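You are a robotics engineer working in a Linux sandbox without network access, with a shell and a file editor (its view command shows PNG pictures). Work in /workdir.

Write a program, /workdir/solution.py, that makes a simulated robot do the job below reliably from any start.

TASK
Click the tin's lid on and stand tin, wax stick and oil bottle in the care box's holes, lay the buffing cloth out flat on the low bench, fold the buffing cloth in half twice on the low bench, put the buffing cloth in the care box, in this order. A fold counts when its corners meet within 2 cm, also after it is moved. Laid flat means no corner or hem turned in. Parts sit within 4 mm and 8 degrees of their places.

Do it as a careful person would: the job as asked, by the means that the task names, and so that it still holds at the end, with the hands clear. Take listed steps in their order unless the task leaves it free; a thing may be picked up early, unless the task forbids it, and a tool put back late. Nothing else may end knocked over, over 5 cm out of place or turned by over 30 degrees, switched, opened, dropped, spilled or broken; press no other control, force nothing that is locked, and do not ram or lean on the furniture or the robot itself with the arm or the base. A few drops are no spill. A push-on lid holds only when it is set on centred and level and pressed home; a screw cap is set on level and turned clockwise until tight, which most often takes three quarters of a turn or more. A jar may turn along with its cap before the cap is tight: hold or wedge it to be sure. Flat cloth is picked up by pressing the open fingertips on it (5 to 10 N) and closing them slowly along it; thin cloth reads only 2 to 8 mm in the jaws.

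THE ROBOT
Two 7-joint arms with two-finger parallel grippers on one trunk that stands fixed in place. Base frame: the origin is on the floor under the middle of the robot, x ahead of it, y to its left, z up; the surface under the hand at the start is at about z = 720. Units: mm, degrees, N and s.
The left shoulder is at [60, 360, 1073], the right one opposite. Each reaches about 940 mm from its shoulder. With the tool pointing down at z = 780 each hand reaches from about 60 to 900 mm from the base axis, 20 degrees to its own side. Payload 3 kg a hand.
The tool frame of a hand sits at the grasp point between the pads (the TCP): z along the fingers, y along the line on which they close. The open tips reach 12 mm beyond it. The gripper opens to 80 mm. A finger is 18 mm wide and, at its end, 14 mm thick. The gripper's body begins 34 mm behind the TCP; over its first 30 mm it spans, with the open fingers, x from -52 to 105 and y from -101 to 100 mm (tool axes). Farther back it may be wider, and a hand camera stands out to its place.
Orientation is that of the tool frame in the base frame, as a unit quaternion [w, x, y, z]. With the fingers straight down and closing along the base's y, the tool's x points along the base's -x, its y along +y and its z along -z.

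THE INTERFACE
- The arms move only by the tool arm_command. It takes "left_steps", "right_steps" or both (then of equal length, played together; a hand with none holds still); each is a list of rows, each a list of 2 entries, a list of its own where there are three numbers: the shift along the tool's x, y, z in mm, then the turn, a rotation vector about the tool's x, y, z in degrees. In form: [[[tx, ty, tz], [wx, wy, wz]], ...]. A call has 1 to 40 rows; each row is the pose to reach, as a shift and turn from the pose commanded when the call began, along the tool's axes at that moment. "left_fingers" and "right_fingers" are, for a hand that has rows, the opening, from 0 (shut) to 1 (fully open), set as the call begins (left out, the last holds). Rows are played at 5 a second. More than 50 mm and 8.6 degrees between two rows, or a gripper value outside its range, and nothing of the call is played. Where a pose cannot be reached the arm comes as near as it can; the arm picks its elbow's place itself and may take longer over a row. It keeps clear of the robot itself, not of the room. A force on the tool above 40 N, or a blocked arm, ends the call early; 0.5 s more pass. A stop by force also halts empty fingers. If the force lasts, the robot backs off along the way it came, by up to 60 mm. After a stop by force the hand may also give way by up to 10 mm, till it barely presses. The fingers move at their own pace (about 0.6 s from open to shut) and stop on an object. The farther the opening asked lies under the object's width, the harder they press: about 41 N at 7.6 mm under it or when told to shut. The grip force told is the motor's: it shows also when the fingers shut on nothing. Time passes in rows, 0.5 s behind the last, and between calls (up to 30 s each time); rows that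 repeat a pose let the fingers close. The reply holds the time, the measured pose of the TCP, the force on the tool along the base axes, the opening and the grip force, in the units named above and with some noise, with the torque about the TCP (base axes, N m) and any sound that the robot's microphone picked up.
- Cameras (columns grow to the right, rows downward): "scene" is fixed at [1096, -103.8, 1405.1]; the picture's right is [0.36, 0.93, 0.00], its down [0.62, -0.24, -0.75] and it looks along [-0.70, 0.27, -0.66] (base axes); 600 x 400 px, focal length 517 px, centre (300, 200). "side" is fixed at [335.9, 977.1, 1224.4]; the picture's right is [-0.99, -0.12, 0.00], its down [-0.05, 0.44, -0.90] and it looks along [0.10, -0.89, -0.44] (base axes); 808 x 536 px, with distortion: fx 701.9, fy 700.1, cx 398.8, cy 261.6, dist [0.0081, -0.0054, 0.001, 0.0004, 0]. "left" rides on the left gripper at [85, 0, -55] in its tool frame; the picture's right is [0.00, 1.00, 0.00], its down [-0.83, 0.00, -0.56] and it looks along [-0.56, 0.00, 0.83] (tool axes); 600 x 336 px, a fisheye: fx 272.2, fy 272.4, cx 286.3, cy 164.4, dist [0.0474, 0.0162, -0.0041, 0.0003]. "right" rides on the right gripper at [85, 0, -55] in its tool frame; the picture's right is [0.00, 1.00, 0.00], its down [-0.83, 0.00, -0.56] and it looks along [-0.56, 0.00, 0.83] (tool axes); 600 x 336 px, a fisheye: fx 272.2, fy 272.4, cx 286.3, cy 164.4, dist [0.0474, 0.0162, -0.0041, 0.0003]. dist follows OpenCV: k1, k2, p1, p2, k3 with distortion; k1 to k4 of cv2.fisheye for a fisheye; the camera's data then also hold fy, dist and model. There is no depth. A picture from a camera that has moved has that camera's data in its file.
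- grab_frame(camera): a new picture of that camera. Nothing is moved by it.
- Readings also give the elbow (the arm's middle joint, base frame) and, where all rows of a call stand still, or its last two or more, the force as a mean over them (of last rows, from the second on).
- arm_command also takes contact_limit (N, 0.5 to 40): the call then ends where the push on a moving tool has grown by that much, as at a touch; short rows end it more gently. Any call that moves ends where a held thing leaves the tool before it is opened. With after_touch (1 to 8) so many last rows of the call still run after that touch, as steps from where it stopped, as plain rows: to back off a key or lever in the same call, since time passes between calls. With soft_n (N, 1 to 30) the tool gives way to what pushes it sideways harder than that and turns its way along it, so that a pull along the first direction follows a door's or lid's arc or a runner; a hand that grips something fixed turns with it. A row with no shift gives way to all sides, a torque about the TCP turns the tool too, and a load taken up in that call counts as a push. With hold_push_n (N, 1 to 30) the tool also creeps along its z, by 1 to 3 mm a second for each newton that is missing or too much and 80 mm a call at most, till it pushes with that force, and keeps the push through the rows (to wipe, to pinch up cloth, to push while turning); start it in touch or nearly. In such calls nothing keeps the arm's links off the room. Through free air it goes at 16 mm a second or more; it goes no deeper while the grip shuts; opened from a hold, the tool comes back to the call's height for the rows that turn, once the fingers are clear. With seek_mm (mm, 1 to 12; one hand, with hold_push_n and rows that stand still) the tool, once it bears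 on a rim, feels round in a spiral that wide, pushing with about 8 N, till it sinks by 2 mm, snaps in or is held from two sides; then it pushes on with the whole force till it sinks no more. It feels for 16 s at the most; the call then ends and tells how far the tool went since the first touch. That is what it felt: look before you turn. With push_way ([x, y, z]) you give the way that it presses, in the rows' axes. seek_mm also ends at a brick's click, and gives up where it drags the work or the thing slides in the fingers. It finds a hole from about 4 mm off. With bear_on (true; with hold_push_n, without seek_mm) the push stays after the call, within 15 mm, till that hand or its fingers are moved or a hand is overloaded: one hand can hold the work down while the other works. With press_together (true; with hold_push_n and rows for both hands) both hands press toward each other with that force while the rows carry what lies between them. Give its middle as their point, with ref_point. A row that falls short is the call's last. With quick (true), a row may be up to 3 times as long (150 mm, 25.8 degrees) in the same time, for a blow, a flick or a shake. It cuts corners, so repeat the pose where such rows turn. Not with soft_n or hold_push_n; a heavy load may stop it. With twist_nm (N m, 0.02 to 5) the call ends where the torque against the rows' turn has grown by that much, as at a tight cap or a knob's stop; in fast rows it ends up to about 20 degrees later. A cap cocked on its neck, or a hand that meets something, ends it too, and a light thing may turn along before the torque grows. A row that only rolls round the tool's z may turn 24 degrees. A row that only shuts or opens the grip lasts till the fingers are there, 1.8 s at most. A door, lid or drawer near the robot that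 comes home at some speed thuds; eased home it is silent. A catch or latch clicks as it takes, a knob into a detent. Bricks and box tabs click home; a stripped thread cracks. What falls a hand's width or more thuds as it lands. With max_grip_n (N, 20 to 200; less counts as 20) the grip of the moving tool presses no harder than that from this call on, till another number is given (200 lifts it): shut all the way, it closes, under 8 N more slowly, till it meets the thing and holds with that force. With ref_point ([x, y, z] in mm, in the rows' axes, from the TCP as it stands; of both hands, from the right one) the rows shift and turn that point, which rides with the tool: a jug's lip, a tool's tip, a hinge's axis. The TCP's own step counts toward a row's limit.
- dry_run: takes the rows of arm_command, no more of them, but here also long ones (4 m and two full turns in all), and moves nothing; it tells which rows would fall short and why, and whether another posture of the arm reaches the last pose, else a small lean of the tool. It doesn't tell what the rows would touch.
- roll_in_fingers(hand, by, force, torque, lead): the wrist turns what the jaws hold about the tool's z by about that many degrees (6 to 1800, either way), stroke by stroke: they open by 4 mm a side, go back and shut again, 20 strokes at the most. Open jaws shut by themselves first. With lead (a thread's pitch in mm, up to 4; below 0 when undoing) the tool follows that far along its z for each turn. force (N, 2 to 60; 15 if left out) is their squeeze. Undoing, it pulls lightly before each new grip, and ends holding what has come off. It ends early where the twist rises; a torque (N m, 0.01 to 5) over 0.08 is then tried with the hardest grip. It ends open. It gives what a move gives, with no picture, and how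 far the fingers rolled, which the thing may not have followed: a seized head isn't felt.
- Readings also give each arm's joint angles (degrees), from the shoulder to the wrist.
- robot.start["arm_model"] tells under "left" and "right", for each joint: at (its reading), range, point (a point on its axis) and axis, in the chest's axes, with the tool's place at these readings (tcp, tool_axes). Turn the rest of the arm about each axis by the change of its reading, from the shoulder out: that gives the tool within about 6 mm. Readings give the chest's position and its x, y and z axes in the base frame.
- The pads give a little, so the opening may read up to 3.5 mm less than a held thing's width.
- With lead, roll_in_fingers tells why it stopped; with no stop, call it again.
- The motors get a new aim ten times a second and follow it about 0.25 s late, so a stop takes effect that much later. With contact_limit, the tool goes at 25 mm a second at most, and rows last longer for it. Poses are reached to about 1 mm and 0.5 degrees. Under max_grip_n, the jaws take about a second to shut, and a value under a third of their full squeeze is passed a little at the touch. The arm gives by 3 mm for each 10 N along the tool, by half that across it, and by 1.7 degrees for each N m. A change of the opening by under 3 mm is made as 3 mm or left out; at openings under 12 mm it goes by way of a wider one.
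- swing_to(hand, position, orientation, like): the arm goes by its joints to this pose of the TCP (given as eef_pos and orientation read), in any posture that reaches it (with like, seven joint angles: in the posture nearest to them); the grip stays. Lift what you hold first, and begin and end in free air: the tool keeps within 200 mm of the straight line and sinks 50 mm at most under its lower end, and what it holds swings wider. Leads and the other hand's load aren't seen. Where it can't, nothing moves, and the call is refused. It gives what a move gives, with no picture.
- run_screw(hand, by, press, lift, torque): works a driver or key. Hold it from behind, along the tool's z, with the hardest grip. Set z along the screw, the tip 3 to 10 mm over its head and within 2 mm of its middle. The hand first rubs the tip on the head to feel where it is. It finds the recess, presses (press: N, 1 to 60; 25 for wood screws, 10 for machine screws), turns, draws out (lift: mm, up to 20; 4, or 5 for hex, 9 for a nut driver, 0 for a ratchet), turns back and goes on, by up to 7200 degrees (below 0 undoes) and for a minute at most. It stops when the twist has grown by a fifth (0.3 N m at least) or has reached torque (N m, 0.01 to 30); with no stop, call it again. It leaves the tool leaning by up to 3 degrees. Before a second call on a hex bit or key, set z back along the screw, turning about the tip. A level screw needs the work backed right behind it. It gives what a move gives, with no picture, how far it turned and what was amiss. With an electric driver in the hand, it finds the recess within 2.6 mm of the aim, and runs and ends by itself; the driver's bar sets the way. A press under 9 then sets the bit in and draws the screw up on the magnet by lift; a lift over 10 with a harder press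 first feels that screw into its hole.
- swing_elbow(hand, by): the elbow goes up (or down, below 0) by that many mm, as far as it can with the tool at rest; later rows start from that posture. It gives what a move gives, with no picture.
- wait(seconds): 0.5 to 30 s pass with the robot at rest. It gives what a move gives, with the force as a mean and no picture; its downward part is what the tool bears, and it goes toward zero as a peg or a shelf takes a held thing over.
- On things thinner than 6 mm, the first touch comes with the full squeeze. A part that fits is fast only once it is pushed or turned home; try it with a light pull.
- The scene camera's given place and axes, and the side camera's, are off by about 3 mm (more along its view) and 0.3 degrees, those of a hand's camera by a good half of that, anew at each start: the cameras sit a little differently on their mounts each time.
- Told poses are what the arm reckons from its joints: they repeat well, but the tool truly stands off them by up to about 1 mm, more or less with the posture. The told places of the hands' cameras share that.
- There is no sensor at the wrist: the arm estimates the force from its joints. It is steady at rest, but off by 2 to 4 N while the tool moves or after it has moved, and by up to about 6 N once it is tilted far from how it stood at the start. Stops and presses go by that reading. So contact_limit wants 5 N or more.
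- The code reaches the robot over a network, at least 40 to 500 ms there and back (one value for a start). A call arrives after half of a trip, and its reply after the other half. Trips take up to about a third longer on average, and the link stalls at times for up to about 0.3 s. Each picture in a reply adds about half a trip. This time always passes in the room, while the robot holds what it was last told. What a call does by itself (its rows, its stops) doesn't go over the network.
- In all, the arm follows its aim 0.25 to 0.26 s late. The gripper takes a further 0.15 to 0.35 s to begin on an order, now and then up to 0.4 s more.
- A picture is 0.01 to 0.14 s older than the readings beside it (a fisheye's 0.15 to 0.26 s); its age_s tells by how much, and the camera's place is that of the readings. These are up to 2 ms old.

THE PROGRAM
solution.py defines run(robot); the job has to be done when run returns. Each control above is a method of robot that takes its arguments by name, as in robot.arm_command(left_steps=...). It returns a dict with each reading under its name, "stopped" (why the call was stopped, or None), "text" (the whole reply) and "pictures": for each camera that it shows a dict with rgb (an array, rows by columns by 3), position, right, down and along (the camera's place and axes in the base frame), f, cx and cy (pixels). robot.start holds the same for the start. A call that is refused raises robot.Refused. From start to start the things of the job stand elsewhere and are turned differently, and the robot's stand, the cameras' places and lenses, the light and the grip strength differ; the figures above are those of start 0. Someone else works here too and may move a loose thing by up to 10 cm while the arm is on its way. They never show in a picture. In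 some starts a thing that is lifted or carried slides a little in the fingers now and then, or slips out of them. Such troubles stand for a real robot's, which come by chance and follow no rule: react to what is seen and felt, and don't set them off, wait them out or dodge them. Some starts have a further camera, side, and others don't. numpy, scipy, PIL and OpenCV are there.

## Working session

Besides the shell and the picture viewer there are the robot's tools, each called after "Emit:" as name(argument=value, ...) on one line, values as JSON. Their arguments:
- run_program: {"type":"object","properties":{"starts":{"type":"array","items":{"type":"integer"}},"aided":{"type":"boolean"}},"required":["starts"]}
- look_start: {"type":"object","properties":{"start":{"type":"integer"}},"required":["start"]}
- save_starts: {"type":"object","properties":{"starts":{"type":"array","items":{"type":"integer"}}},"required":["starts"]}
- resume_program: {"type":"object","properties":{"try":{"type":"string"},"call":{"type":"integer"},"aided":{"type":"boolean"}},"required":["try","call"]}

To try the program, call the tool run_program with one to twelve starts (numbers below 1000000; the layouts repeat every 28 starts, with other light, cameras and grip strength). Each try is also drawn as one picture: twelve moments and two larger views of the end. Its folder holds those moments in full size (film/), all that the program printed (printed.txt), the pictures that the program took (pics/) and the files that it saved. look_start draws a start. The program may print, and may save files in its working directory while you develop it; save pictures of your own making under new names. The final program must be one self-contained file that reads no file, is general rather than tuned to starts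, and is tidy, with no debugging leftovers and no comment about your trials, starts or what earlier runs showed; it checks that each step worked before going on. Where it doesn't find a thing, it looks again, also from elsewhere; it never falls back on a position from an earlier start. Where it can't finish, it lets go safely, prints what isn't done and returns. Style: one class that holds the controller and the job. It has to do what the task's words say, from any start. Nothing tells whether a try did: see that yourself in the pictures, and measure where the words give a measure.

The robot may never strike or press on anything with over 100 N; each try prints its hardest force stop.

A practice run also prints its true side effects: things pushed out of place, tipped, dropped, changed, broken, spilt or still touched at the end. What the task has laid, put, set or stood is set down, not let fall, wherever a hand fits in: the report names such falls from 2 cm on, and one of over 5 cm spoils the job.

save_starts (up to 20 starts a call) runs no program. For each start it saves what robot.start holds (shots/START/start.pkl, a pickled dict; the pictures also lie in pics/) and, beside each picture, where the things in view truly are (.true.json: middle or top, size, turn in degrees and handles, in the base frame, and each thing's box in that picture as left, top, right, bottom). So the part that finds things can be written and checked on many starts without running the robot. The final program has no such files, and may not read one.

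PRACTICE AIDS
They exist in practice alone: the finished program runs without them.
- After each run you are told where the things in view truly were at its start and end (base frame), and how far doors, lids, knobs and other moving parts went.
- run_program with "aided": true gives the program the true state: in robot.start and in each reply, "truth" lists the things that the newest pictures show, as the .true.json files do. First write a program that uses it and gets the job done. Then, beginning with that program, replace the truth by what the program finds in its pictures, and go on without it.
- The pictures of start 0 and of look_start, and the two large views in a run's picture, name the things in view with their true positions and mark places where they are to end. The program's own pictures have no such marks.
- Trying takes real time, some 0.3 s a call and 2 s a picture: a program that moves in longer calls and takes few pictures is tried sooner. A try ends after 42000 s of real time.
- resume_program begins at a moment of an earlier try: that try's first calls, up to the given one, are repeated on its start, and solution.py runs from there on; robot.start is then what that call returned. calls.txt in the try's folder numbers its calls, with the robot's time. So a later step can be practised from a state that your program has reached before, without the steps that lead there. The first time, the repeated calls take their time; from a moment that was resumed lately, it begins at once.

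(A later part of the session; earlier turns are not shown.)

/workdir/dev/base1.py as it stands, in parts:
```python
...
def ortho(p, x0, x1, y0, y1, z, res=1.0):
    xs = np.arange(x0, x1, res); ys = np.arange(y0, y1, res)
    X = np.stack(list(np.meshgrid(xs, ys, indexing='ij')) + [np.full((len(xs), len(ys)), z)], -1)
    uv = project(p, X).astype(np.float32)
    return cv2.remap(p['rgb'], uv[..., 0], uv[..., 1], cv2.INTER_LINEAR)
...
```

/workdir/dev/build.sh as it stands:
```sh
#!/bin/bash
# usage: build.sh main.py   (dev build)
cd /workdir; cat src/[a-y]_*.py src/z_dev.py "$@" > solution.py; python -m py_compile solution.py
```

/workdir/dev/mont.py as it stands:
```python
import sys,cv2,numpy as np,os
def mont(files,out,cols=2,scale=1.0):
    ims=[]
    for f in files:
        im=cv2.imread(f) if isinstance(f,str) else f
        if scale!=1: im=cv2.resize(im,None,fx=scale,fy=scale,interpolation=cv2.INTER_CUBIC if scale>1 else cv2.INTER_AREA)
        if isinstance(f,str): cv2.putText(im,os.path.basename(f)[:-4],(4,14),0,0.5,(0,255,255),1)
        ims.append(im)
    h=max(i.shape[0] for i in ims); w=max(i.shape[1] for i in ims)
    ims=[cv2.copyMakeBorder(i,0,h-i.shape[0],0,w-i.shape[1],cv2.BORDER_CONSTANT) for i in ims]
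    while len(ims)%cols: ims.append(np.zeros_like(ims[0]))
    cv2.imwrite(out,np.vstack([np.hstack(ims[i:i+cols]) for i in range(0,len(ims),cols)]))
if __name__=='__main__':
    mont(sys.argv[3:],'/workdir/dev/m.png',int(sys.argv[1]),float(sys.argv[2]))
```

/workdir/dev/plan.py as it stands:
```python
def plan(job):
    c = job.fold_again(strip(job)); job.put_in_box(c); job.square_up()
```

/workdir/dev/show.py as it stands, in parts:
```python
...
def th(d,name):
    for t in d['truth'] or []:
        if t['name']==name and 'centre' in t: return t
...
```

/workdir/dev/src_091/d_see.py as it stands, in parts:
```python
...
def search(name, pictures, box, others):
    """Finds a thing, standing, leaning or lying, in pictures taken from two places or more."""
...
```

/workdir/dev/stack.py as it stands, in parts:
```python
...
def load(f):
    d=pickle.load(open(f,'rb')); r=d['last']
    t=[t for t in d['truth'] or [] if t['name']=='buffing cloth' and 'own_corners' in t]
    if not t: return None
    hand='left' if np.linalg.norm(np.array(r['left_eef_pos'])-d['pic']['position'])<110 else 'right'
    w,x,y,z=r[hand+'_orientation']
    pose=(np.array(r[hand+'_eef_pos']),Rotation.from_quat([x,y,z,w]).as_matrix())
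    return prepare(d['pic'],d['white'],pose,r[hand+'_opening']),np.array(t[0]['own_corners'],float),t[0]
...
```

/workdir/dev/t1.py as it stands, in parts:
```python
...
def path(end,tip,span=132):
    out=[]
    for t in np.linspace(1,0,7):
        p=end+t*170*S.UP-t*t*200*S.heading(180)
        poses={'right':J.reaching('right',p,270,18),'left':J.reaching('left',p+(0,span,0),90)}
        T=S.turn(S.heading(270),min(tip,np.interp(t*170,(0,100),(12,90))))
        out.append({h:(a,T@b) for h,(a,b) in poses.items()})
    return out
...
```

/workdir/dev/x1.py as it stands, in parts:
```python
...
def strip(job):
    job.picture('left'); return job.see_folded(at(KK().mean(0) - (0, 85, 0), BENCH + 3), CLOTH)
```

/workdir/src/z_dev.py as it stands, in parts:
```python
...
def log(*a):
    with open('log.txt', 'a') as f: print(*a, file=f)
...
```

View /workdir/dev/m.png

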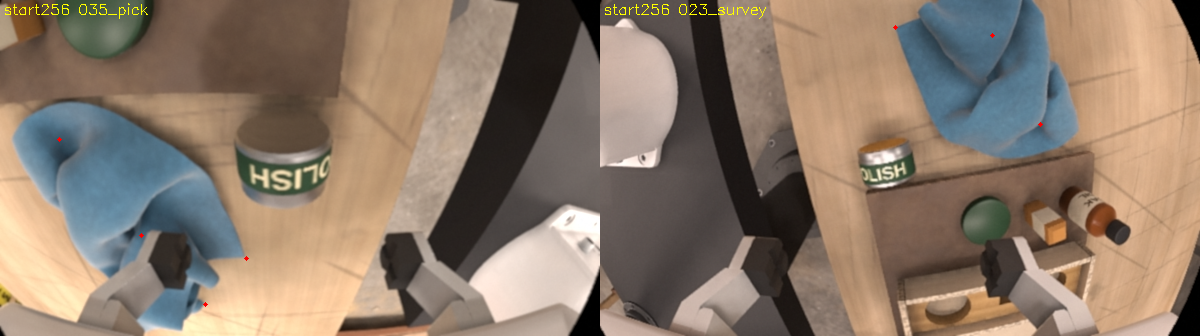

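```bash
cd /workdir; cat > dev/f1b.py <<'E'
import sys,re,glob,ast
import numpy as np
for d in sys.argv[1:]:
    L=open(d+'/log.txt').read().split('\n'); K=None; out=[]
    for i,l in enumerate(L):
        if l.startswith('     cloth'): K=np.array(ast.literal_eval(l[11:l.index(' top')]),float)
        if '== folded 350' in l:
            o=np.argsort(K[:,0]); n=sorted(o[:2],key=lambda k:K[k,2]); f=sorted(o[2:],key=lambda k:K[k,2])
            print('\n'+d[-12:], l[16:45].strip(), 'near top-bot',(K[n[1]]-K[n[0]]).astype(int).tolist(),'zb',int(K[n[0],2]-720),'far',(K[f[1]]-K[f[0]]).astype(int).tolist(), 'nb',K[n[0],:2].astype(int).tolist(),end='')
            N=n
        if '== grip' in l:
            print('\n      grip',re.search(r'\[.*?\]',l).group(0),'top-bot',(K[N[1]]-K[N[0]]).astype(int).tolist(),'zb',int(K[N[0],2]-720),end='')
        if 'left behind' in l: print(' |',l[5:22],'zb',int(K[N[0],2]-720),'zt',int(K[N[1],2]-720),end='')
print()
E
python dev/f1b.py runs/091_*; python dev/f1b.py runs/072_* | grep near
```

```text
091_start252 0 [171. 350. 173. 363.] stray near top-bot [1, 4, 2] zb 1 far [3, 10, 7] nb [373, 392]
      grip [2.4, 2.4] top-bot [1, 5, 3] zb 22 | left behind -1.00 zb 60 zt 63
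091_start254 0 [169. 352. 163. 359.] stray near top-bot [3, 7, 2] zb 1 far [5, 2, 1] nb [376, 480]
      grip [1.9, 1.9] top-bot [2, 5, 14] zb 15
      grip [3.0, 1.9] top-bot [0, 1, 15] zb 27 | left behind -1.00 zb 69 zt 83
091_start255 0 [169. 353. 171. 357.] stray near top-bot [0, 5, 2] zb 1 far [3, 13, 6] nb [371, 434]
      grip [2.2, 1.8] top-bot [0, 6, 3] zb 21 | left behind -1.00 zb 59 zt 62
091_start255 0 [172. 349. 170. 362.] stray near top-bot [-2, 8, 1] zb 1 far [5, 11, 2] nb [371, 434]
      grip [2.4, 2.2] top-bot [0, 8, 2] zb 21 | left behind -1.00 zb 60 zt 62
091_start256 0 [173. 351. 170. 361.] stray near top-bot [2, 5, 9] zb 1 far [3, -6, 0] nb [366, 389]
      grip [1.8, 2.3] top-bot [14, 6, 21] zb 3
      grip [2.6, 2.6] top-bot [0, 11, 16] zb 18 | left behind -1.00 zb 59 zt 75
091_start258 0 [172. 352. 174. 358.] stray near top-bot [-1, 5, 2] zb 1 far [2, 8, 2] nb [369, 343]
      grip [2.4, 2.4] top-bot [0, 5, 3] zb 18 | left behind -1.00 zb 60 zt 62
091_start258 0 [173. 347. 170. 360.] stray near top-bot [0, 6, 4] zb 1 far [1, -8, 0] nb [370, 342]
      grip [2.0, 2.0] top-bot [6, 8, 18] zb 11
      grip [2.4, 2.0] top-bot [2, 5, 29] zb 14 | left behind -1.00 zb 59 zt 87
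091_start261 0 [176. 354. 173. 366.] stray near top-bot [-2, 5, 2] zb 1 far [2, 10, 4] nb [375, 482]
      grip [2.0, 3.9] top-bot [17, 10, 23] zb 1
      grip [2.3, 4.3] top-bot [7, 8, 17] zb 18 | left behind -1.00 zb 57 zt 73
091_start263 0 [173. 348. 171. 360.] stray near top-bot [1, 12, 0] zb 1 far [4, 10, 3] nb [371, 340]
      grip [2.3, 2.3] top-bot [0, 12, 2] zb 25 | left behind -1.00 zb 64 zt 66
091_start263 0 [168. 348. 171. 347.] stray near top-bot [-14, -24, 4] zb 1 far [-16, 4, 1] nb [374, 346]
      grip [1.4, 1.6] top-bot [1, -28, 31] zb 1
      grip [1.6, 1.8] top-bot [9, -26, 32] zb 1
      grip [1.8, 2.0] top-bot [13, -18, 33] zb 1
091_start269 0 [173. 351. 172. 359.] stray near top-bot [0, 4, 2] zb 1 far [1, 3, 2] nb [368, 293]
      grip [2.1, 1.8] top-bot [1, 4, -2] zb 17 | left behind -1.00 zb 57 zt 55
091_start273 0 [171. 348. 172. 356.] stray near top-bot [0, 2, 5] zb 1 far [2, 4, 1] nb [370, 340]
      grip [1.9, 0.0] top-bot [4, 2, 11] zb 18
      grip [1.9, 0.6] top-bot [9, 7, 17] zb 15
      grip [1.8, 1.8] top-bot [11, -6, 31] zb 1
091_start273 0 [173. 350. 174. 356.] stray near top-bot [0, 6, 6] zb 1 far [0, 4, 1] nb [369, 339]
      grip [1.9, 1.9] top-bot [5, 8, 16] zb 15
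      grip [2.6, 2.6] top-bot [1, 8, 26] zb 17 | left behind -1.00 zb 59 zt 84
072_start225 0 [172. 348. 173. 362.] stray near top-bot [2, 6, 5] zb 1 far [1, 8, 1] nb [347, 390]
072_start225 0 [171. 357. 172. 362.] stray near top-bot [3, 6, 5] zb 1 far [4, 7, 5] nb [346, 389]
072_start227 0 [172. 352. 172. 363.] stray near top-bot [0, 2, 2] zb 1 far [3, 8, 7] nb [349, 443]
072_start227 0 [175. 353. 172. 362.] stray near top-bot [5, 11, 2] zb 1 far [6, 7, 0] nb [343, 437]
072_start228 0 [172. 349. 171. 360.] stray near top-bot [5, 8, 4] zb 1 far [19, 19, 0] nb [343, 389]
072_start230 0 [173. 350. 170. 360.] stray near top-bot [1, 9, 1] zb 1 far [6, 7, 5] nb [349, 342]
072_start230 0 [173. 344. 171. 359.] stray near top-bot [11, -21, 0] zb 1 far [7, 9, 0] nb [349, 349]
072_start230 0 [171. 349. 173. 361.] stray near top-bot [1, 7, 1] zb 1 far [5, 9, 3] nb [349, 341]
072_start232 0 [171. 353. 171. 362.] stray near top-bot [-1, 11, 1] zb 1 far [2, 11, 2] nb [343, 428]
072_start234 0 [175. 352. 173. 361.] stray near top-bot [0, 6, 1] zb 1 far [-2, 4, 7] nb [346, 288]
072_start234 0 [172. 353. 176. 362.] stray near top-bot [0, 11, 4] zb 1 far [6, 18, 3] nb [348, 283]
072_start235 0 [171. 351. 170. 357.] stray near top-bot [-6, 1, 3] zb 1 far [-1, 4, 5] nb [351, 342]
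072_start235 0 [173. 350. 171. 358.] stray near top-bot [0, 6, 3] zb 1 far [16, 21, 0] nb [350, 342]
072_start238 0 [171. 350. 171. 362.] stray near top-bot [-1, 9, 1] zb 1 far [6, 14, 0] nb [345, 389]
072_start238 0 [173. 348. 169. 359.] stray near top-bot [7, 7, 2] zb 1 far [5, 4, 3] nb [342, 390]
072_start238 0 [172. 350. 173. 360.] stray near top-bot [-1, 3, 4] zb 3 far [-1, 5, 9] nb [349, 392]
072_start239 0 [173. 351. 171. 362.] stray near top-bot [1, 10, 1] zb 1 far [5, 11, 4] nb [348, 289]
072_start241 0 [173. 352. 172. 363.] stray near top-bot [1, 11, 0] zb 1 far [7, 11, 5] nb [345, 289]
072_start241 0 [172. 346. 169. 360.] stray near top-bot [8, 7, 5] zb 1 far [8, 31, 3] nb [344, 291]
072_start244 0 [169. 350. 174. 365.] stray near top-bot [4, -30, 0] zb 1 far [-1, 11, 1] nb [342, 440]
072_start244 0 [175. 351. 172. 365.] stray near top-bot [1, 4, 4] zb 1 far [1, -7, 0] nb [343, 443]
072_start247 0 [174. 352. 173. 364.] stray near top-bot [1, -14, 0] zb 1 far [9, 14, 0] nb [347, 398]
```

```bash
cd /workdir; cat > dev/stk.py <<'E'
import sys,re,ast
import numpy as np
for d in sys.argv[1:]:
    L=open(d+'/log.txt').read().split('\n'); K=None; order=None
    for i,l in enumerate(L):
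        if l.startswith('     cloth'): K=np.array(ast.literal_eval(l[11:l.index(' top')]),float)
        if '== folded 350' in l:
            o=np.argsort(K[:,0]); n=sorted(o[:2],key=lambda k:K[k,2]); f=sorted(o[2:],key=lambda k:K[k,2])
            order=[f[0],f[1],n[1],n[0]]; print('\n'+d[-12:], '(Bf) Tf Tn Bn'); last=None
        for tag in ('== over','== stack','== pressed','== spine','== hanging','== down'):
            if tag in l and order is not None:
                R=K[order]-(*K[order[0],:2],720)
                print('   %-14s'%(l[5:16] if 'stack' in tag else tag[3:]),' '.join('%4d%4d%4d |'%tuple(r) for r in R), K[order[0],:2].astype(int))
E
python dev/stk.py runs/091_start{252,255,258,261,263,269,273}
```

```text
091_start252 (Bf) Tf Tn Bn
   over              0   0   1 |    2   8   4 |   -4   9  28 |   -5   4  24 | [567 385]
   stack 10.6        0   0   1 |    2   9   4 |   17   8   5 |   10  -1  10 | [567 385]
   pressed           0   0   1 |    2   9   4 |   17   8   5 |   10  -1  10 | [567 385]
   spine             0   0   1 |    1   8   7 |    8   6  10 |  -10   4  12 | [580 395]
   hanging           0   0 135 |   20   5 136 |   36   2 142 |   36  -1 159 | [632 -28]
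   down              0   0  24 |    0   4  34 |    0  -1  34 |  -15  -2  35 | [589 -24]
   stack 18.9        0   0  24 |    1   3  34 |    1  -2  34 |  -14  -2  35 | [587 -25]
   stack 17.3        0   0  24 |    1   2  34 |    1  -2  34 |  -14  -3  35 | [607 -25]
   stack 13.9        0   0  24 |    1   3  34 |    1  -2  35 |  -11  -3  36 | [610 -26]
   stack 8.6 [       0   0  24 |    1   3  34 |    1  -2  35 |   -8  -3  36 | [610 -26]
   stack 13.7        0   0  24 |    1   2  34 |    1  -3  35 |  -11  -3  36 | [601 -28]
   stack 10.7        0   0  24 |    1   2  34 |    1  -3  35 |  -10  -3  36 | [610 -29]
   stack 10.0        0   0  24 |    1   2  34 |    1  -4  35 |   -7  -4  36 | [610 -29]
   stack 10.0        0   0  24 |    1   2  34 |    1  -4  35 |   -7  -4  36 | [610 -29]
   stack 7.0 [       0   0  24 |    1   2  34 |    1  -4  35 |   -6  -4  36 | [610 -29]
   stack 13.1        0   0  24 |    1   2  34 |    0  -3  36 |  -10  -3  36 | [602 -32]

091_start255 (Bf) Tf Tn Bn
   over              0   0   1 |   -1  14   8 |  -10  10  26 |  -11   5  21 | [574 431]
   stack 12.0        0   0   1 |   -1  15   6 |    8   9   6 |   -2   3   8 | [574 431]
   pressed           0   0   1 |   -1  15   6 |    8   9   6 |   -2   3   8 | [574 431]
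   spine             0   0   1 |   -2  13   8 |    4   6   7 |  -13   4   8 | [581 443]
   hanging           0   0 124 |    7  20 142 |   16   4 139 |   15  15 160 | [640   5]
   down              0   0  25 |  -16  15  31 |   -9  -2  29 |  -24   3  31 | [596  23]
   stack 23.2        0   0  25 |  -16  15  31 |   -9  -2  29 |  -24   2  31 | [596  23]
   stack 20.7        0   0  24 |  -12  14  32 |   -5  -3  29 |  -19   2  30 | [610  23]
   stack 17.1        0   0  24 |   -8  13  32 |   -2  -4  29 |  -12   0  30 | [611  23]
   stack 15.0        0   0  24 |   -7  12  32 |   -1  -4  29 |   -9  -1  31 | [611  23]
   stack 15.0        0   0  24 |   -7  12  32 |   -1  -5  29 |   -7  -1  31 | [611  23]
   stack 19.4        0   0  24 |  -13  13  32 |   -7  -4  29 |  -15   0  31 | [605  21]
   stack 16.4        0   0  24 |  -10  12  32 |   -4  -5  28 |  -12  -2  30 | [611  21]
   stack 13.6        0   0  24 |   -7  11  32 |   -2  -6  28 |   -8  -2  31 | [611  21]
   stack 18.8        0   0  24 |  -12  12  32 |   -6  -5  29 |  -14  -1  31 | [603  18]

091_start255 (Bf) Tf Tn Bn
   over              0   0   1 |   -1  10   4 |  -17   7  27 |  -17  -2  25 | [580 435]
   stack 10.0        0   0   1 |   -1  11   2 |    4   8   3 |   -5   2   8 | [580 435]
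   pressed           0   0   1 |   -1  11   2 |    4   8   3 |   -5   2   8 | [580 435]
   spine             0   0   1 |   -2  10   3 |    3   7   5 |  -11   4   8 | [584 446]
   hanging           0   0 141 |    6  13 146 |   27   0 144 |   38   2 163 | [627  22]
   down              0   0  24 |    6   8  25 |    9  -9  30 |   -6  -7  32 | [582  28]
   stack 17.0        0   0  24 |    6   8  25 |    9  -9  30 |   -5  -7  32 | [582  28]
   stack 16.4        0   0  24 |    6   8  25 |    9  -9  30 |   -5  -7  32 | [599  26]
   stack 15.8        0   0  24 |    6   7  25 |    6  -9  30 |   -5  -7  32 | [605  25]
   stack 13.9        0   0  24 |    4   7  26 |    4  -9  28 |   -5  -7  37 | [607  25]
   stack 16.7        0   0  24 |    4   7  25 |    5  -9  27 |   -8  -6  31 | [596  23]
   stack 15.8        0   0  24 |    4   7  25 |    5  -9  26 |   -8  -6  31 | [606  23]
   stack 12.9        0   0  24 |    3   7  26 |    3  -9  27 |   -6  -6  37 | [608  22]
   stack 17.0        0   0  24 |    5   7  25 |    6 -10  27 |   -7  -6  31 | [597  20]

091_start258 (Bf) Tf Tn Bn
   over              0   0   1 |    0   9   4 |   -9  10  27 |  -11   5  24 | [575 347]
   stack 6.0 [       0   0   1 |    0   9   3 |    7  12   4 |    1   7   6 | [575 347]
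   pressed           0   0   1 |    0   9   3 |    7  12   4 |    1   7   6 | [575 347]
   spine             0   0   1 |    0   9   3 |   10   5   4 |   -2   0   6 | [581 360]
   hanging           0   0 124 |   -1  10 129 |   26  10 142 |   23   7 157 | [632 -88]
   down              0   0  24 |   -3  12  24 |   -9  12  28 |  -22   9  29 | [597 -87]
   stack 19.1        0   0  24 |   -2  12  24 |   -9  11  28 |  -21   9  29 | [597 -87]
   stack 17.1        0   0  24 |    0  10  24 |   -6  10  29 |  -18   9  30 | [611 -88]
   stack 8.0 [       0   0  24 |    0   9  24 |   -4   9  30 |  -11   7  30 | [611 -88]
   stack 12.4        0   0  24 |    0  10  24 |   -3   9  29 |  -10   7  30 | [611 -89]
   stack 7.5 [       0   0  24 |    0  10  24 |   -2   8  29 |   -8   6  30 | [611 -89]
   stack 11.8        0   0  24 |   -1  10  24 |   -6   9  28 |  -14   8  30 | [604 -91]

091_start258 (Bf) Tf Tn Bn
   over              0   0   2 |    3  -9   1 |    0   0  49 |   -8  -7  22 | [557 378]
   stack 24.5        0   0   1 |    2  -9   1 |   28  10   1 |    6  -2   8 | [557 378]

091_start261 (Bf) Tf Tn Bn
   over              0   0   2 |   -2   9   5 |    1   9  33 |   -5  -2  21 | [518 459]
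   stack 6.5 [       0   0   1 |   -2  10   2 |   25  10   1 |   11   0  13 | [518 458]
   pressed           0   0   1 |   -2  10   2 |   25  10   1 |   11   0  13 | [518 458]
   spine             0   0   1 |   -2   8   2 |   24   4   1 |    4  -3  14 | [527 457]
   hanging           0   0 128 |    5  11 137 |   12   8 124 |   20  10 151 | [589  37]

091_start263 (Bf) Tf Tn Bn
   over              0   0   1 |    5  10   5 |   -3  11  30 |   -4  -1  27 | [569 342]
   stack 4.1 [       0   0   1 |    4  10   2 |   19  12   1 |   15   4   5 | [569 342]
   pressed           0   0   1 |    4  10   2 |   19  12   1 |   15   4   5 | [569 342]
   spine             0   0   1 |    5   8   3 |   18   9   1 |    6   6   7 | [585 338]
   hanging           0   0 125 |    4   2 124 |   10  11 124 |   10  19 148 | [ 583 -113]
   down              0   0  24 |    2   7  26 |    4  16  28 |  -16  22  29 | [ 547 -107]
   stack 22.1        0   0  24 |    3   6  26 |    4  16  28 |  -15  22  29 | [ 547 -107]
   stack 18.0        0   0  24 |    1   6  26 |    1  15  28 |  -14  21  32 | [ 559 -107]
   stack 13.4        0   0  24 |    0   5  26 |    0  15  29 |  -10  20  39 | [ 560 -107]
   stack 12.2        0   0  24 |    0   6  25 |    0  13  27 |   -8  20  40 | [ 560 -107]
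   stack 22.3        0   0  24 |    2   4  25 |    4  14  26 |  -13  22  29 | [ 553 -109]
   stack 23.2        0   0  24 |    0   4  25 |    0  15  26 |  -12  22  35 | [ 560 -110]
   stack 11.4        0   0  24 |    0   4  26 |    0  15  27 |   -8  21  39 | [ 560 -110]
   stack 19.9        0   0  24 |    1   3  26 |    4  14  26 |  -11  23  30 | [ 553 -112]

091_start263 (Bf) Tf Tn Bn

091_start269 (Bf) Tf Tn Bn
   over              0   0   2 |    1   3   4 |  -14   4  19 |  -16   2  20 | [577 318]
   stack 22.0        0   0   1 |    2   3   3 |    8   3  11 |    4   7   6 | [576 318]

091_start273 (Bf) Tf Tn Bn

091_start273 (Bf) Tf Tn Bn
   over              0   0   1 |   -5  12   2 |   -3   4  47 |  -10  -5  23 | [566 358]
   stack 29.7        0   0   1 |   -6  11   2 |   41   9   1 |   11   5   9 | [566 359]
```

```bash
cd /workdir; cat > dev/after.py <<'E'
import sys,re
# lists the last see_cloth picture before each 'sheet area' line whose step matches
step,lo,hi=sys.argv[1],float(sys.argv[2]),float(sys.argv[3])
for d in sys.argv[4:]:
    n=None
    for l in open(d+'/log.txt'):
        m=re.match(r'  #(\d+) picture left overlook',l)
        if m: n=int(m.group(1))
        if 'sheet area' in l and "['%s']"%step in l:
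            m=re.search(r'TRUE open (\S+)',l)
            if m and lo<=float(m.group(1))<=hi: print('%s/p%03d_overlook.pkl'%(d,n)); print(d[-3:],n,l[8:].strip(),file=sys.stderr)
E
python dev/show.py top 5 2.0 $(python dev/after.py smooth 0.5 0.975 runs/091_*)
```

```text
252 425 area 0.99 [341. 342. 345. 347.] stray 11 ['smooth'] TRUE open 0.97 top 735 sides [346, 352, 350, 349] diag [491, 497] z [1, 1, 1, 1]
254 236 area 0.95 [350. 317. 351. 340.] stray 6 ['smooth'] TRUE open 0.95 top 735 sides [349, 297, 355, 327] diag [486, 454] z [1, 1, 1, 3]
254 531 area 0.96 [350. 330. 348. 354.] stray 12 ['smooth'] TRUE open 0.94 top 736 sides [351, 352, 323, 349] diag [474, 499] z [16, 2, 1, 1]
256 325 area 0.95 [353. 331. 352. 314.] stray 13 ['smooth'] TRUE open 0.94 top 740 sides [335, 334, 354, 319] diag [474, 475] z [1, 1, 1, 1]
256 505 area 0.96 [355. 335. 348. 318.] stray 14 ['smooth'] TRUE open 0.95 top 741 sides [337, 340, 349, 317] diag [482, 467] z [1, 1, 1, 21]
256 608 area 0.98 [354. 346. 350. 318.] stray 8 ['smooth'] TRUE open 0.96 top 735 sides [349, 350, 344, 305] diag [493, 459] z [1, 8, 4, 1]
257 446 area 0.99 [336. 346. 345. 319.] stray 30 ['smooth'] TRUE open 0.96 top 738 sides [333, 336, 321, 320] diag [502, 420] z [1, 1, 1, 18]
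258 483 area 0.93 [330. 344. 341. 326.] stray 19 ['smooth'] TRUE open 0.92 top 741 sides [346, 324, 333, 350] diag [469, 487] z [2, 1, 1, 3]
260 359 area 0.98 [343. 334. 339. 350.] stray 12 ['smooth'] TRUE open 0.95 top 734 sides [339, 347, 339, 346] diag [499, 471] z [1, 1, 1, 1]
263 188 area 1.01 [347. 348. 345. 347.] stray 7 ['smooth'] TRUE open 0.97 top 733 sides [351, 350, 353, 352] diag [496, 498] z [1, 1, 1, 4]
264 202 area 0.97 [345. 346. 343. 332.] stray 9 ['smooth'] TRUE open 0.95 top 734 sides [348, 324, 351, 353] diag [478, 495] z [1, 1, 1, 1]
264 276 area 0.96 [331. 339. 348. 339.] stray 15 ['smooth'] TRUE open 0.93 top 735 sides [329, 342, 351, 349] diag [479, 491] z [1, 1, 15, 2]
264 359 area 0.93 [339. 320. 340. 345.] stray 14 ['smooth'] TRUE open 0.90 top 735 sides [345, 351, 315, 338] diag [492, 461] z [1, 1, 1, 1]
264 451 area 0.96 [338. 339. 341. 340.] stray 11 ['smooth'] TRUE open 0.93 top 735 sides [327, 349, 346, 346] diag [492, 475] z [1, 11, 3, 1]
264 536 area 0.92 [342. 343. 337. 317.] stray 14 ['smooth'] TRUE open 0.91 top 736 sides [338, 295, 349, 349] diag [462, 477] z [5, 1, 1, 2]
264 626 area 0.96 [333. 340. 344. 340.] stray 14 ['smooth'] TRUE open 0.94 top 735 sides [329, 345, 348, 348] diag [492, 477] z [1, 15, 1, 1]
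269 488 area 0.98 [339. 345. 346. 350.] stray 14 ['smooth'] TRUE open 0.96 top 735 sides [340, 351, 348, 348] diag [488, 493] z [1, 8, 1, 9]
```

View /workdir/dev/m.png

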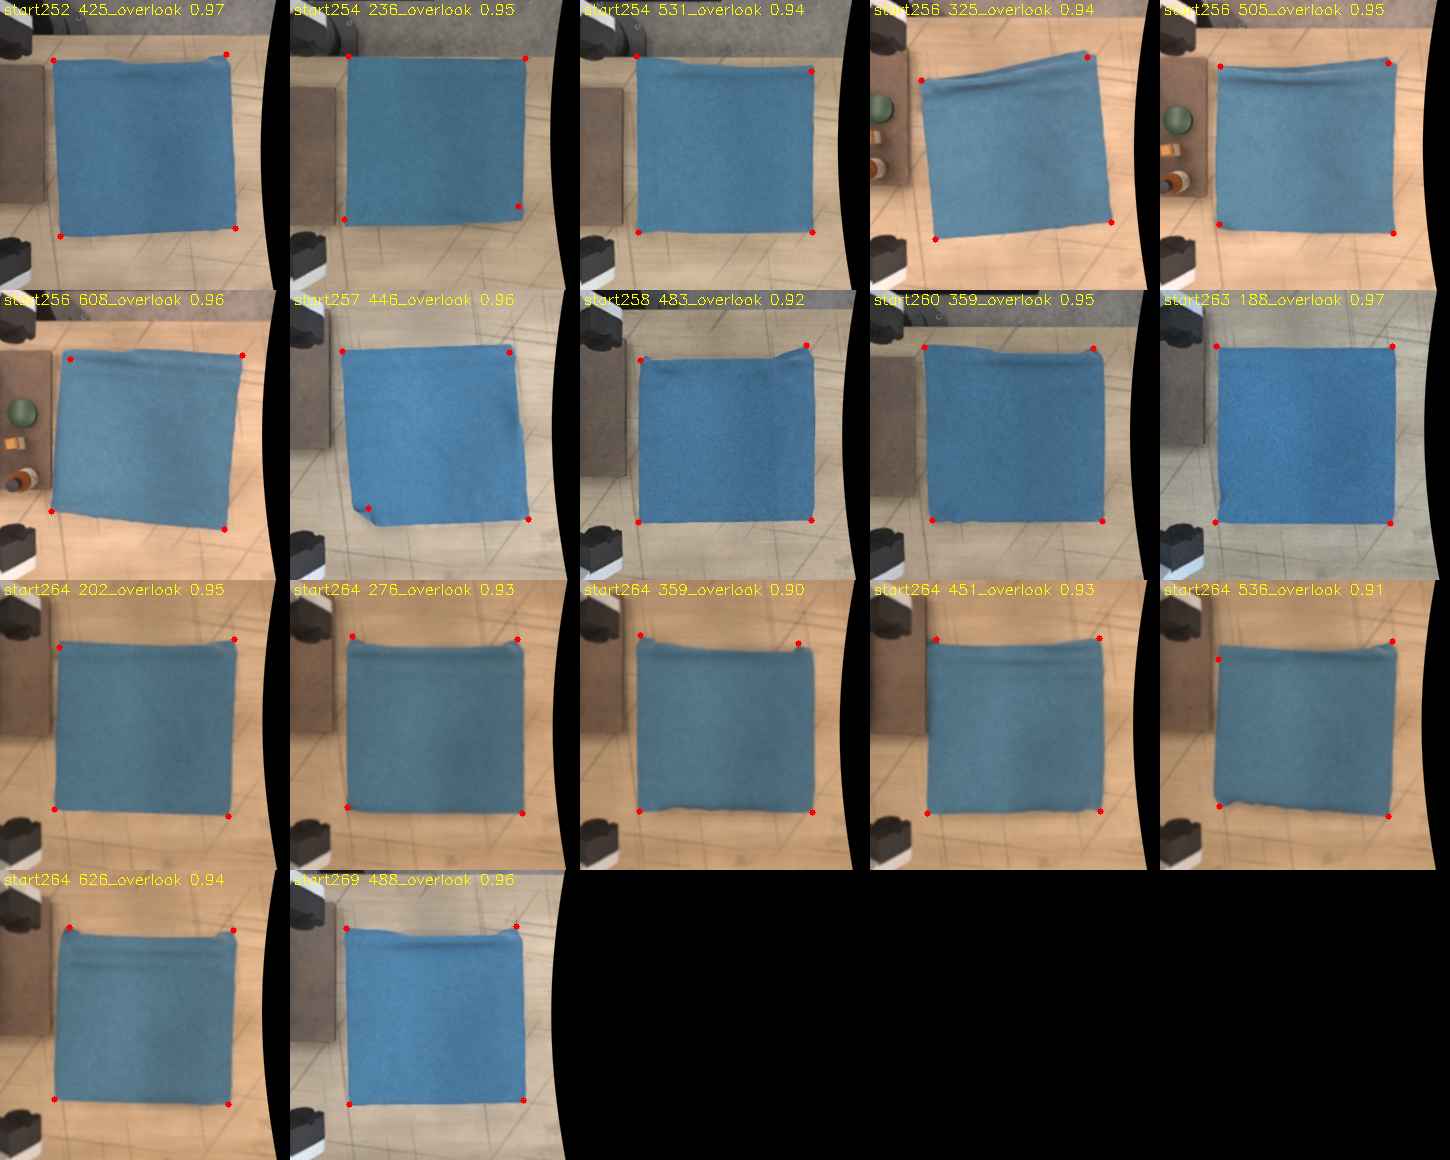

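```bash
cd /workdir; cat > dev/nearhem.py <<'E'
import sys,pickle,os; sys.path.insert(0,'/workdir/dev')
import numpy as np,cv2
from base1 import ortho
from mont import mont
from show import th
def near(f,res=1.1):
    d=pickle.load(open(f,'rb')); t=th(d,'buffing cloth'); K=np.array(t['own_corners']); c=K[np.argsort(K[:,0])[:2]].mean(0)
    x0,y0=c[0]-45,c[1]-200
    o=ortho(d['pic'],x0,x0+150,y0,y0+400,722,res)[:,:,::-1].astype(np.float32)
    m=np.median(o[70:,60:-60].reshape(-1,3),0); o=np.clip((o/m-1)*330+128,0,255).astype(np.uint8).copy()
    for k in K: cv2.circle(o,(int((k[1]-y0)/res),int((k[0]-x0)/res)),3,(0,0,255),-1)
    cv2.putText(o,f.split('/')[-2][9:]+' '+os.path.basename(f)[1:4]+' %.2f x%d'%(t['lies_open'],c[0]),(90,130),0,0.5,(0,255,255),1)
    return o
if __name__=='__main__': mont([near(f) for f in sys.argv[2:]],'/workdir/dev/m.png',int(sys.argv[1]),1)
E
python dev/nearhem.py 4 $(python dev/after.py in 0.5 1 runs/091_* 2>/dev/null)
```

```text
(no output)
```

View /workdir/dev/m.png

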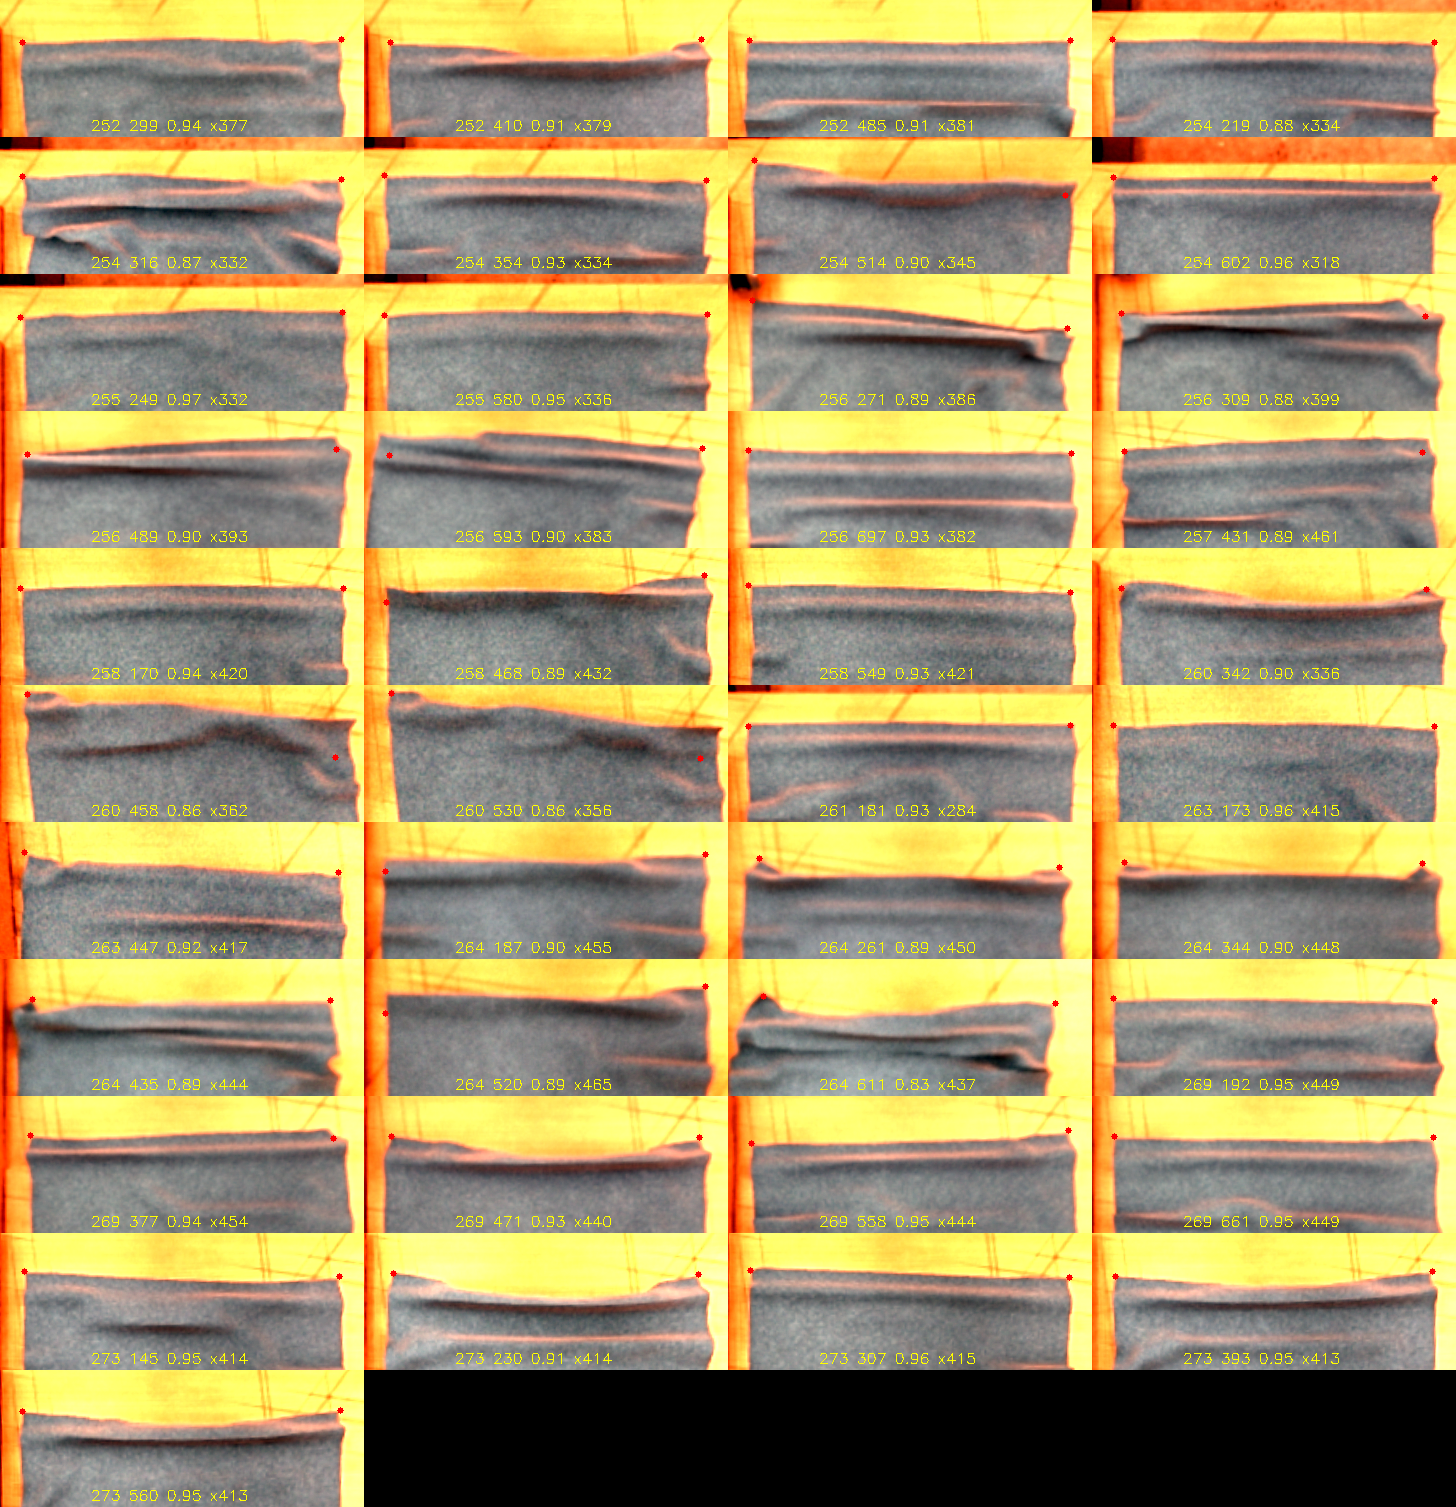

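```bash
cd /workdir; cat dev/state.py dev/xb.sh; cat dev/x1.py | cut -c1-200 | head -30; cat dev/xr.sh; grep -n "sheet area" runs/091_start264/log.txt | cut -c1-90 | head -8; awk '/sheet area/{c++} c==2' runs/091_start264/log.txt | cut -c1-150 | sed 's/ err .* op / op /' | head -50
```

```text
"""Writes dev/known.py: what the program knew in earlier tries, for resumed experiments."""
import re,sys,glob,pickle,numpy as np
K={}
for d in sorted(glob.glob('/workdir/runs/*_start*')):
    if int(d.split('/')[-1][:3])<11: continue
    try: L=open(d+'/log.txt').read()
    except OSError: continue
    b=re.findall(r'^box \[(.*?)\] (\S+) camera \[(.*?)\]',L,re.M)
    if not b: continue
    white={}
    for f in sorted(glob.glob(d+'/p*.pkl')):
        x=pickle.load(open(f,'rb')); h='left' if np.linalg.norm(np.array(x['pic']['position'])-x['last']['left_eef_pos'])<115 else 'right'
        white[h]=np.round(x['white'],4).tolist()
        if len(white)==2: break
    K[int(d.split('start')[1])]=dict(box=[float(v) for v in b[-1][0].split()],yaw=float(b[-1][1]),cam=np.sum([[float(v) for v in e[2].split()] for e in b],0).round(2).tolist(),white=white)
open('/workdir/dev/known.py','w').write('\nKNOWN = '+repr(K)+'''
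def resumed(robot):
    import os, re
    s = int(re.search(r'start(\\d+)', os.getcwd()).group(1)); k = KNOWN[s]
    job = CareBoxJob.__new__(CareBoxJob)
    job.robot, job.reading = robot, robot.start
    if 'left_eef_pos' not in robot.start: job.reading = robot.wait(seconds=0.5)
    job.aim = {h: job.pose(h) for h in SHOULDER}
    job.white = {h: np.array(k['white'].get(h, k['white']['left']), np.float32) for h in SHOULDER}
    job.camera_error = {'left': np.array(k['cam']), 'right': np.zeros(2)}
    job.box = SimpleNamespace(middle=np.array(k['box']), axes=turn(UP, k['yaw'])); job.bench = at(job.box.middle, BENCH)
    job.things = {n: SimpleNamespace(middle=job.seat(n), axes=job.box.axes) for n in HOLES}
    job.load, job.sounds, job.lid_on = None, '', True
    DEV.cloth = 1
    return job, s
''')
print(list(K))
#!/bin/bash
# xb.sh 'python body of plan(job)'
cd /workdir; printf 'def plan(job):\n    %s\n' "$1" > dev/plan.py; dev/build.sh dev/known.py dev/x1.py dev/plan.py

def snap(job, note, hands=('left',)):
    for hand in hands: job.picture(hand)
    log('  == %s' % note, [job.opening(h) for h in SHOULDER], dev_rel(), '#%d' % DEV.n)
def run(robot):
    job, s = resumed(robot)
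    try: plan(job)
    except Exception: log('FATAL', traceback.format_exc()[-700:])
def KK(): return np.array(true('cloth')['own_corners'], float)
def limit(s):
    def enough():
        if time.time() - DEV.t > s: raise TimeoutError('time')
    DEV.enough = enough
def packet(job):
    job.picture('left'); return job.see_folded(at(KK().mean(0) - (80, 80, 0), BENCH + 5), 175)
def strip(job):
    job.picture('left'); return job.see_folded(at(KK().mean(0) - (0, 85, 0), BENCH + 3), CLOTH)
#!/bin/bash
cd /workdir; for d in $(ls -d runs/* | tail -${1:-1}); do echo $d; grep -E -A${2:-0} "  == |FATAL|ERROR" $d/log.txt | grep -v '^--' | sed -e 's/TRUE spread//' -e 's/  == //' | cut -c1-150; done
134:  sheet area 0.15 [216.  62. 232.  77.] stray 70 [] TRUE open 0.16 top 796 sides [123,
211:  sheet area 0.78 [344. 274. 346. 271.] stray 13 ['out'] TRUE open 0.76 top 755 sides 
265:  sheet area 0.91 [349. 328. 340. 309.] stray 9 ['in'] TRUE open 0.90 top 740 sides [3
297:  sheet area 0.97 [345. 346. 343. 332.] stray 9 ['smooth'] TRUE open 0.95 top 734 side
332:  sheet area 0.96 [345. 346. 342. 333.] stray 9 ['sharp'] TRUE open 0.95 top 734 sides
376:  sheet area 0.79 [341. 270. 362. 270.] stray 9 ['out'] TRUE open 0.79 top 752 sides [
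414:  sheet area 0.90 [354. 309. 347. 310.] stray 12 ['in'] TRUE open 0.89 top 742 sides [
446:  sheet area 0.96 [331. 339. 348. 339.] stray 15 ['smooth'] TRUE open 0.93 top 735 sid
  sheet area 0.78 [344. 274. 346. 271.] stray 13 ['out'] TRUE open 0.76 top 755 sides [339, 246, 348, 265] diag [415, 440] z [11, 2, 1, 1]
    corner [455. 109.] angle 99 [3.7 4. ]
    corner [434. 453.] angle 93 [3.9 3.3]
  #160 r t=296.4 rt=889 n=15  at [478. 130. 829.] op 60.2 J [46, 36, 4, 106, -4, 39, -41]  
  #160 l t=296.4 rt=889 n=15  at [459. 436. 828.] op 59.9 J [26, 9, -34, 154, 15, 18, -108]  
  #161 picture right look_at_hems 
     cloth [[695, 458, 731], [713, 120, 722], [467, 111, 721], [430, 457, 721]] top 755.0 open 0.76
    corner [453. 115.] angle 108 [1.3 5.9]
  #162 picture left look_at_hems 
     cloth [[695, 458, 731], [713, 120, 722], [467, 111, 721], [430, 457, 721]] top 755.0 open 0.76
    corner [431. 453.] angle 94 [0.5 4. ]
  #163 r t=298.8 rt=897 n=5  at [482. 125. 737.] op 40.2 J [45, 47, 4, 102, -5, 31, -41]  
  #163 l t=298.8 rt=897 n=5  at [459. 441. 736.] op 40.0 J [8, 27, -11, 148, 41, 7, -129]  
  #164 r t=300.2 rt=906 n=6 hold_p at [482. 125. 735.] op 40.2 J [45, 47, 4, 102, -5, 31, -41] stopped in row
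  #164 l t=300.2 rt=906 n=6 hold_p at [459. 441. 735.] op 40.0 J [8, 28, -10, 148, 41, 7, -129] stopped in row 4
  #165 r t=306.6 rt=950 n=2 hold_p at [483. 127. 734.] op 0.0 J [45, 47, 4, 102, -5, 31, -41]  
  #165 l t=306.6 rt=950 n=2 hold_p at [458. 441. 734.] op 2.7 J [7, 28, -10, 148, 41, 6, -130]  
  #166 r t=307.9 rt=959 n=2  at [482. 125. 747.] op 0.0 J [45, 46, 4, 103, -5, 32, -41] stopped in row 2 (rig
  #166 l t=307.9 rt=959 n=2  at [459. 442. 749.] op 2.7 J [10, 25, -13, 149, 39, 8, -127] stopped in row 2 (r
ERROR (attempt) move stopped in row 2 (right hand): the held thing left the tool; the commanded pose is now the measured one
  #167 r t=309.1 rt=967 n=3  at [483. 127. 752.] op 0.0 J [45, 45, 4, 103, -5, 33, -41]  
  #167 l t=309.1 rt=967 n=3  at [459. 441. 752.] op 2.7 J [10, 24, -14, 149, 38, 8, -127]  
    pinched 40.0 [0.0, 2.7]
  #168 r t=310.7 rt=975 n=2  at [483. 127. 752.] op 40.0 J [45, 45, 4, 103, -5, 33, -41]  
  #169 r t=312.2 rt=985 n=4  at [483. 127. 822.] op 40.0 J [44, 36, 5, 105, -5, 39, -42]  
  #170 r t=313.5 rt=993 n=3  at [479. 131. 828.] op 59.9 J [44, 36, 6, 105, -5, 39, -41]  
  #171 picture right look_at_hems 
     cloth [[678, 466, 731], [717, 128, 722], [459, 110, 721], [452, 458, 725]] top 754.0 open 0.74
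    corner [458. 122.] angle 113 [4.5 7.4]
  #172 r t=315.5 rt=1007 n=5  at [482. 129. 736.] op 40.0 J [44, 47, 5, 101, -6, 32, -40]  
  #173 r t=317.4 rt=1018 n=6 hold_p at [482. 130. 733.] op 40.0 J [44, 48, 5, 101, -7, 31, -40]  
  #174 r t=323.2 rt=1059 n=2 hold_p at [483. 130. 734.] op 2.7 J [45, 48, 4, 101, -7, 32, -40]  
  #175 r t=324.4 rt=1068 n=2  at [481. 129. 746.] op 2.7 J [45, 46, 5, 102, -7, 32, -40]  
    pinched 40.0 [2.7]
  #176 l t=328.6 rt=1103 n=18  at [ 827.  449. 1054.] op 2.7 J [8, 48, -27, 53, 20, 80, -104]  
  #176 r t=328.6 rt=1103 n=18  at [ 828.  126. 1054.] op 2.7 J [29, 56, 6, 52, -8, 26, -55]  
  #177 r t=333.9 rt=1143 n=23  at [481. 126. 737.] op 2.4 J [44, 47, 5, 103, -7, 31, -36]  
  #177 l t=333.9 rt=1143 n=23  at [479. 449. 737.] op 2.7 J [9, 29, -14, 144, 40, 10, -132]  
  #178 l t=335.4 rt=1152 n=4 hold_p at [480. 449. 734.] op 2.7 J [9, 29, -13, 144, 40, 10, -132]  
  #178 r t=335.4 rt=1152 n=4 hold_p at [481. 126. 734.] op 2.4 J [44, 47, 5, 102, -7, 30, -36]  
  #179 l t=337.5 rt=1164 n=2  at [480. 449. 734.] op 39.7 J [9, 29, -13, 144, 40, 10, -132]  
  #179 r t=337.5 rt=1164 n=2  at [481. 126. 735.] op 39.4 J [44, 47, 5, 102, -7, 30, -36]  
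  #180 l t=339.0 rt=1169 n=4  at [480. 449. 801.] op 39.7 J [20, 17, -27, 149, 26, 17, -121]  
  #180 r t=339.0 rt=1169 n=4  at [481. 126. 801.] op 39.4 J [42, 39, 7, 106, -6, 36, -37]  
  #181 r t=342.5 rt=1175 n=14  at [ 441. -370. 1041.] op 39.4 J [14, -28, -15, 151, -9, 57, -75]  
  #181 l t=342.5 rt=1175 n=14  at [480. 450. 890.] op 39.7 J [28, -1, -40, 151, 0, 30, -102]  
  #182 l t=343.8 rt=1178 n=3  at [480. 449. 950.] op 39.7 J [26, -12, -39, 149, -11, 41, -94]  
  #183 l t=345.9 rt=1181 n=1 swing at [ 588.  472. 1000.] op 39.7 J [11, 4, -23, 126, 2, 51, -43]  
  #184 l t=349.4 rt=1187 n=14  at [ 520.  191. 1097.] op 79.9 J [30, -1, 1, 116, -29, 85, -51]  
  #185 picture left overlook 
```

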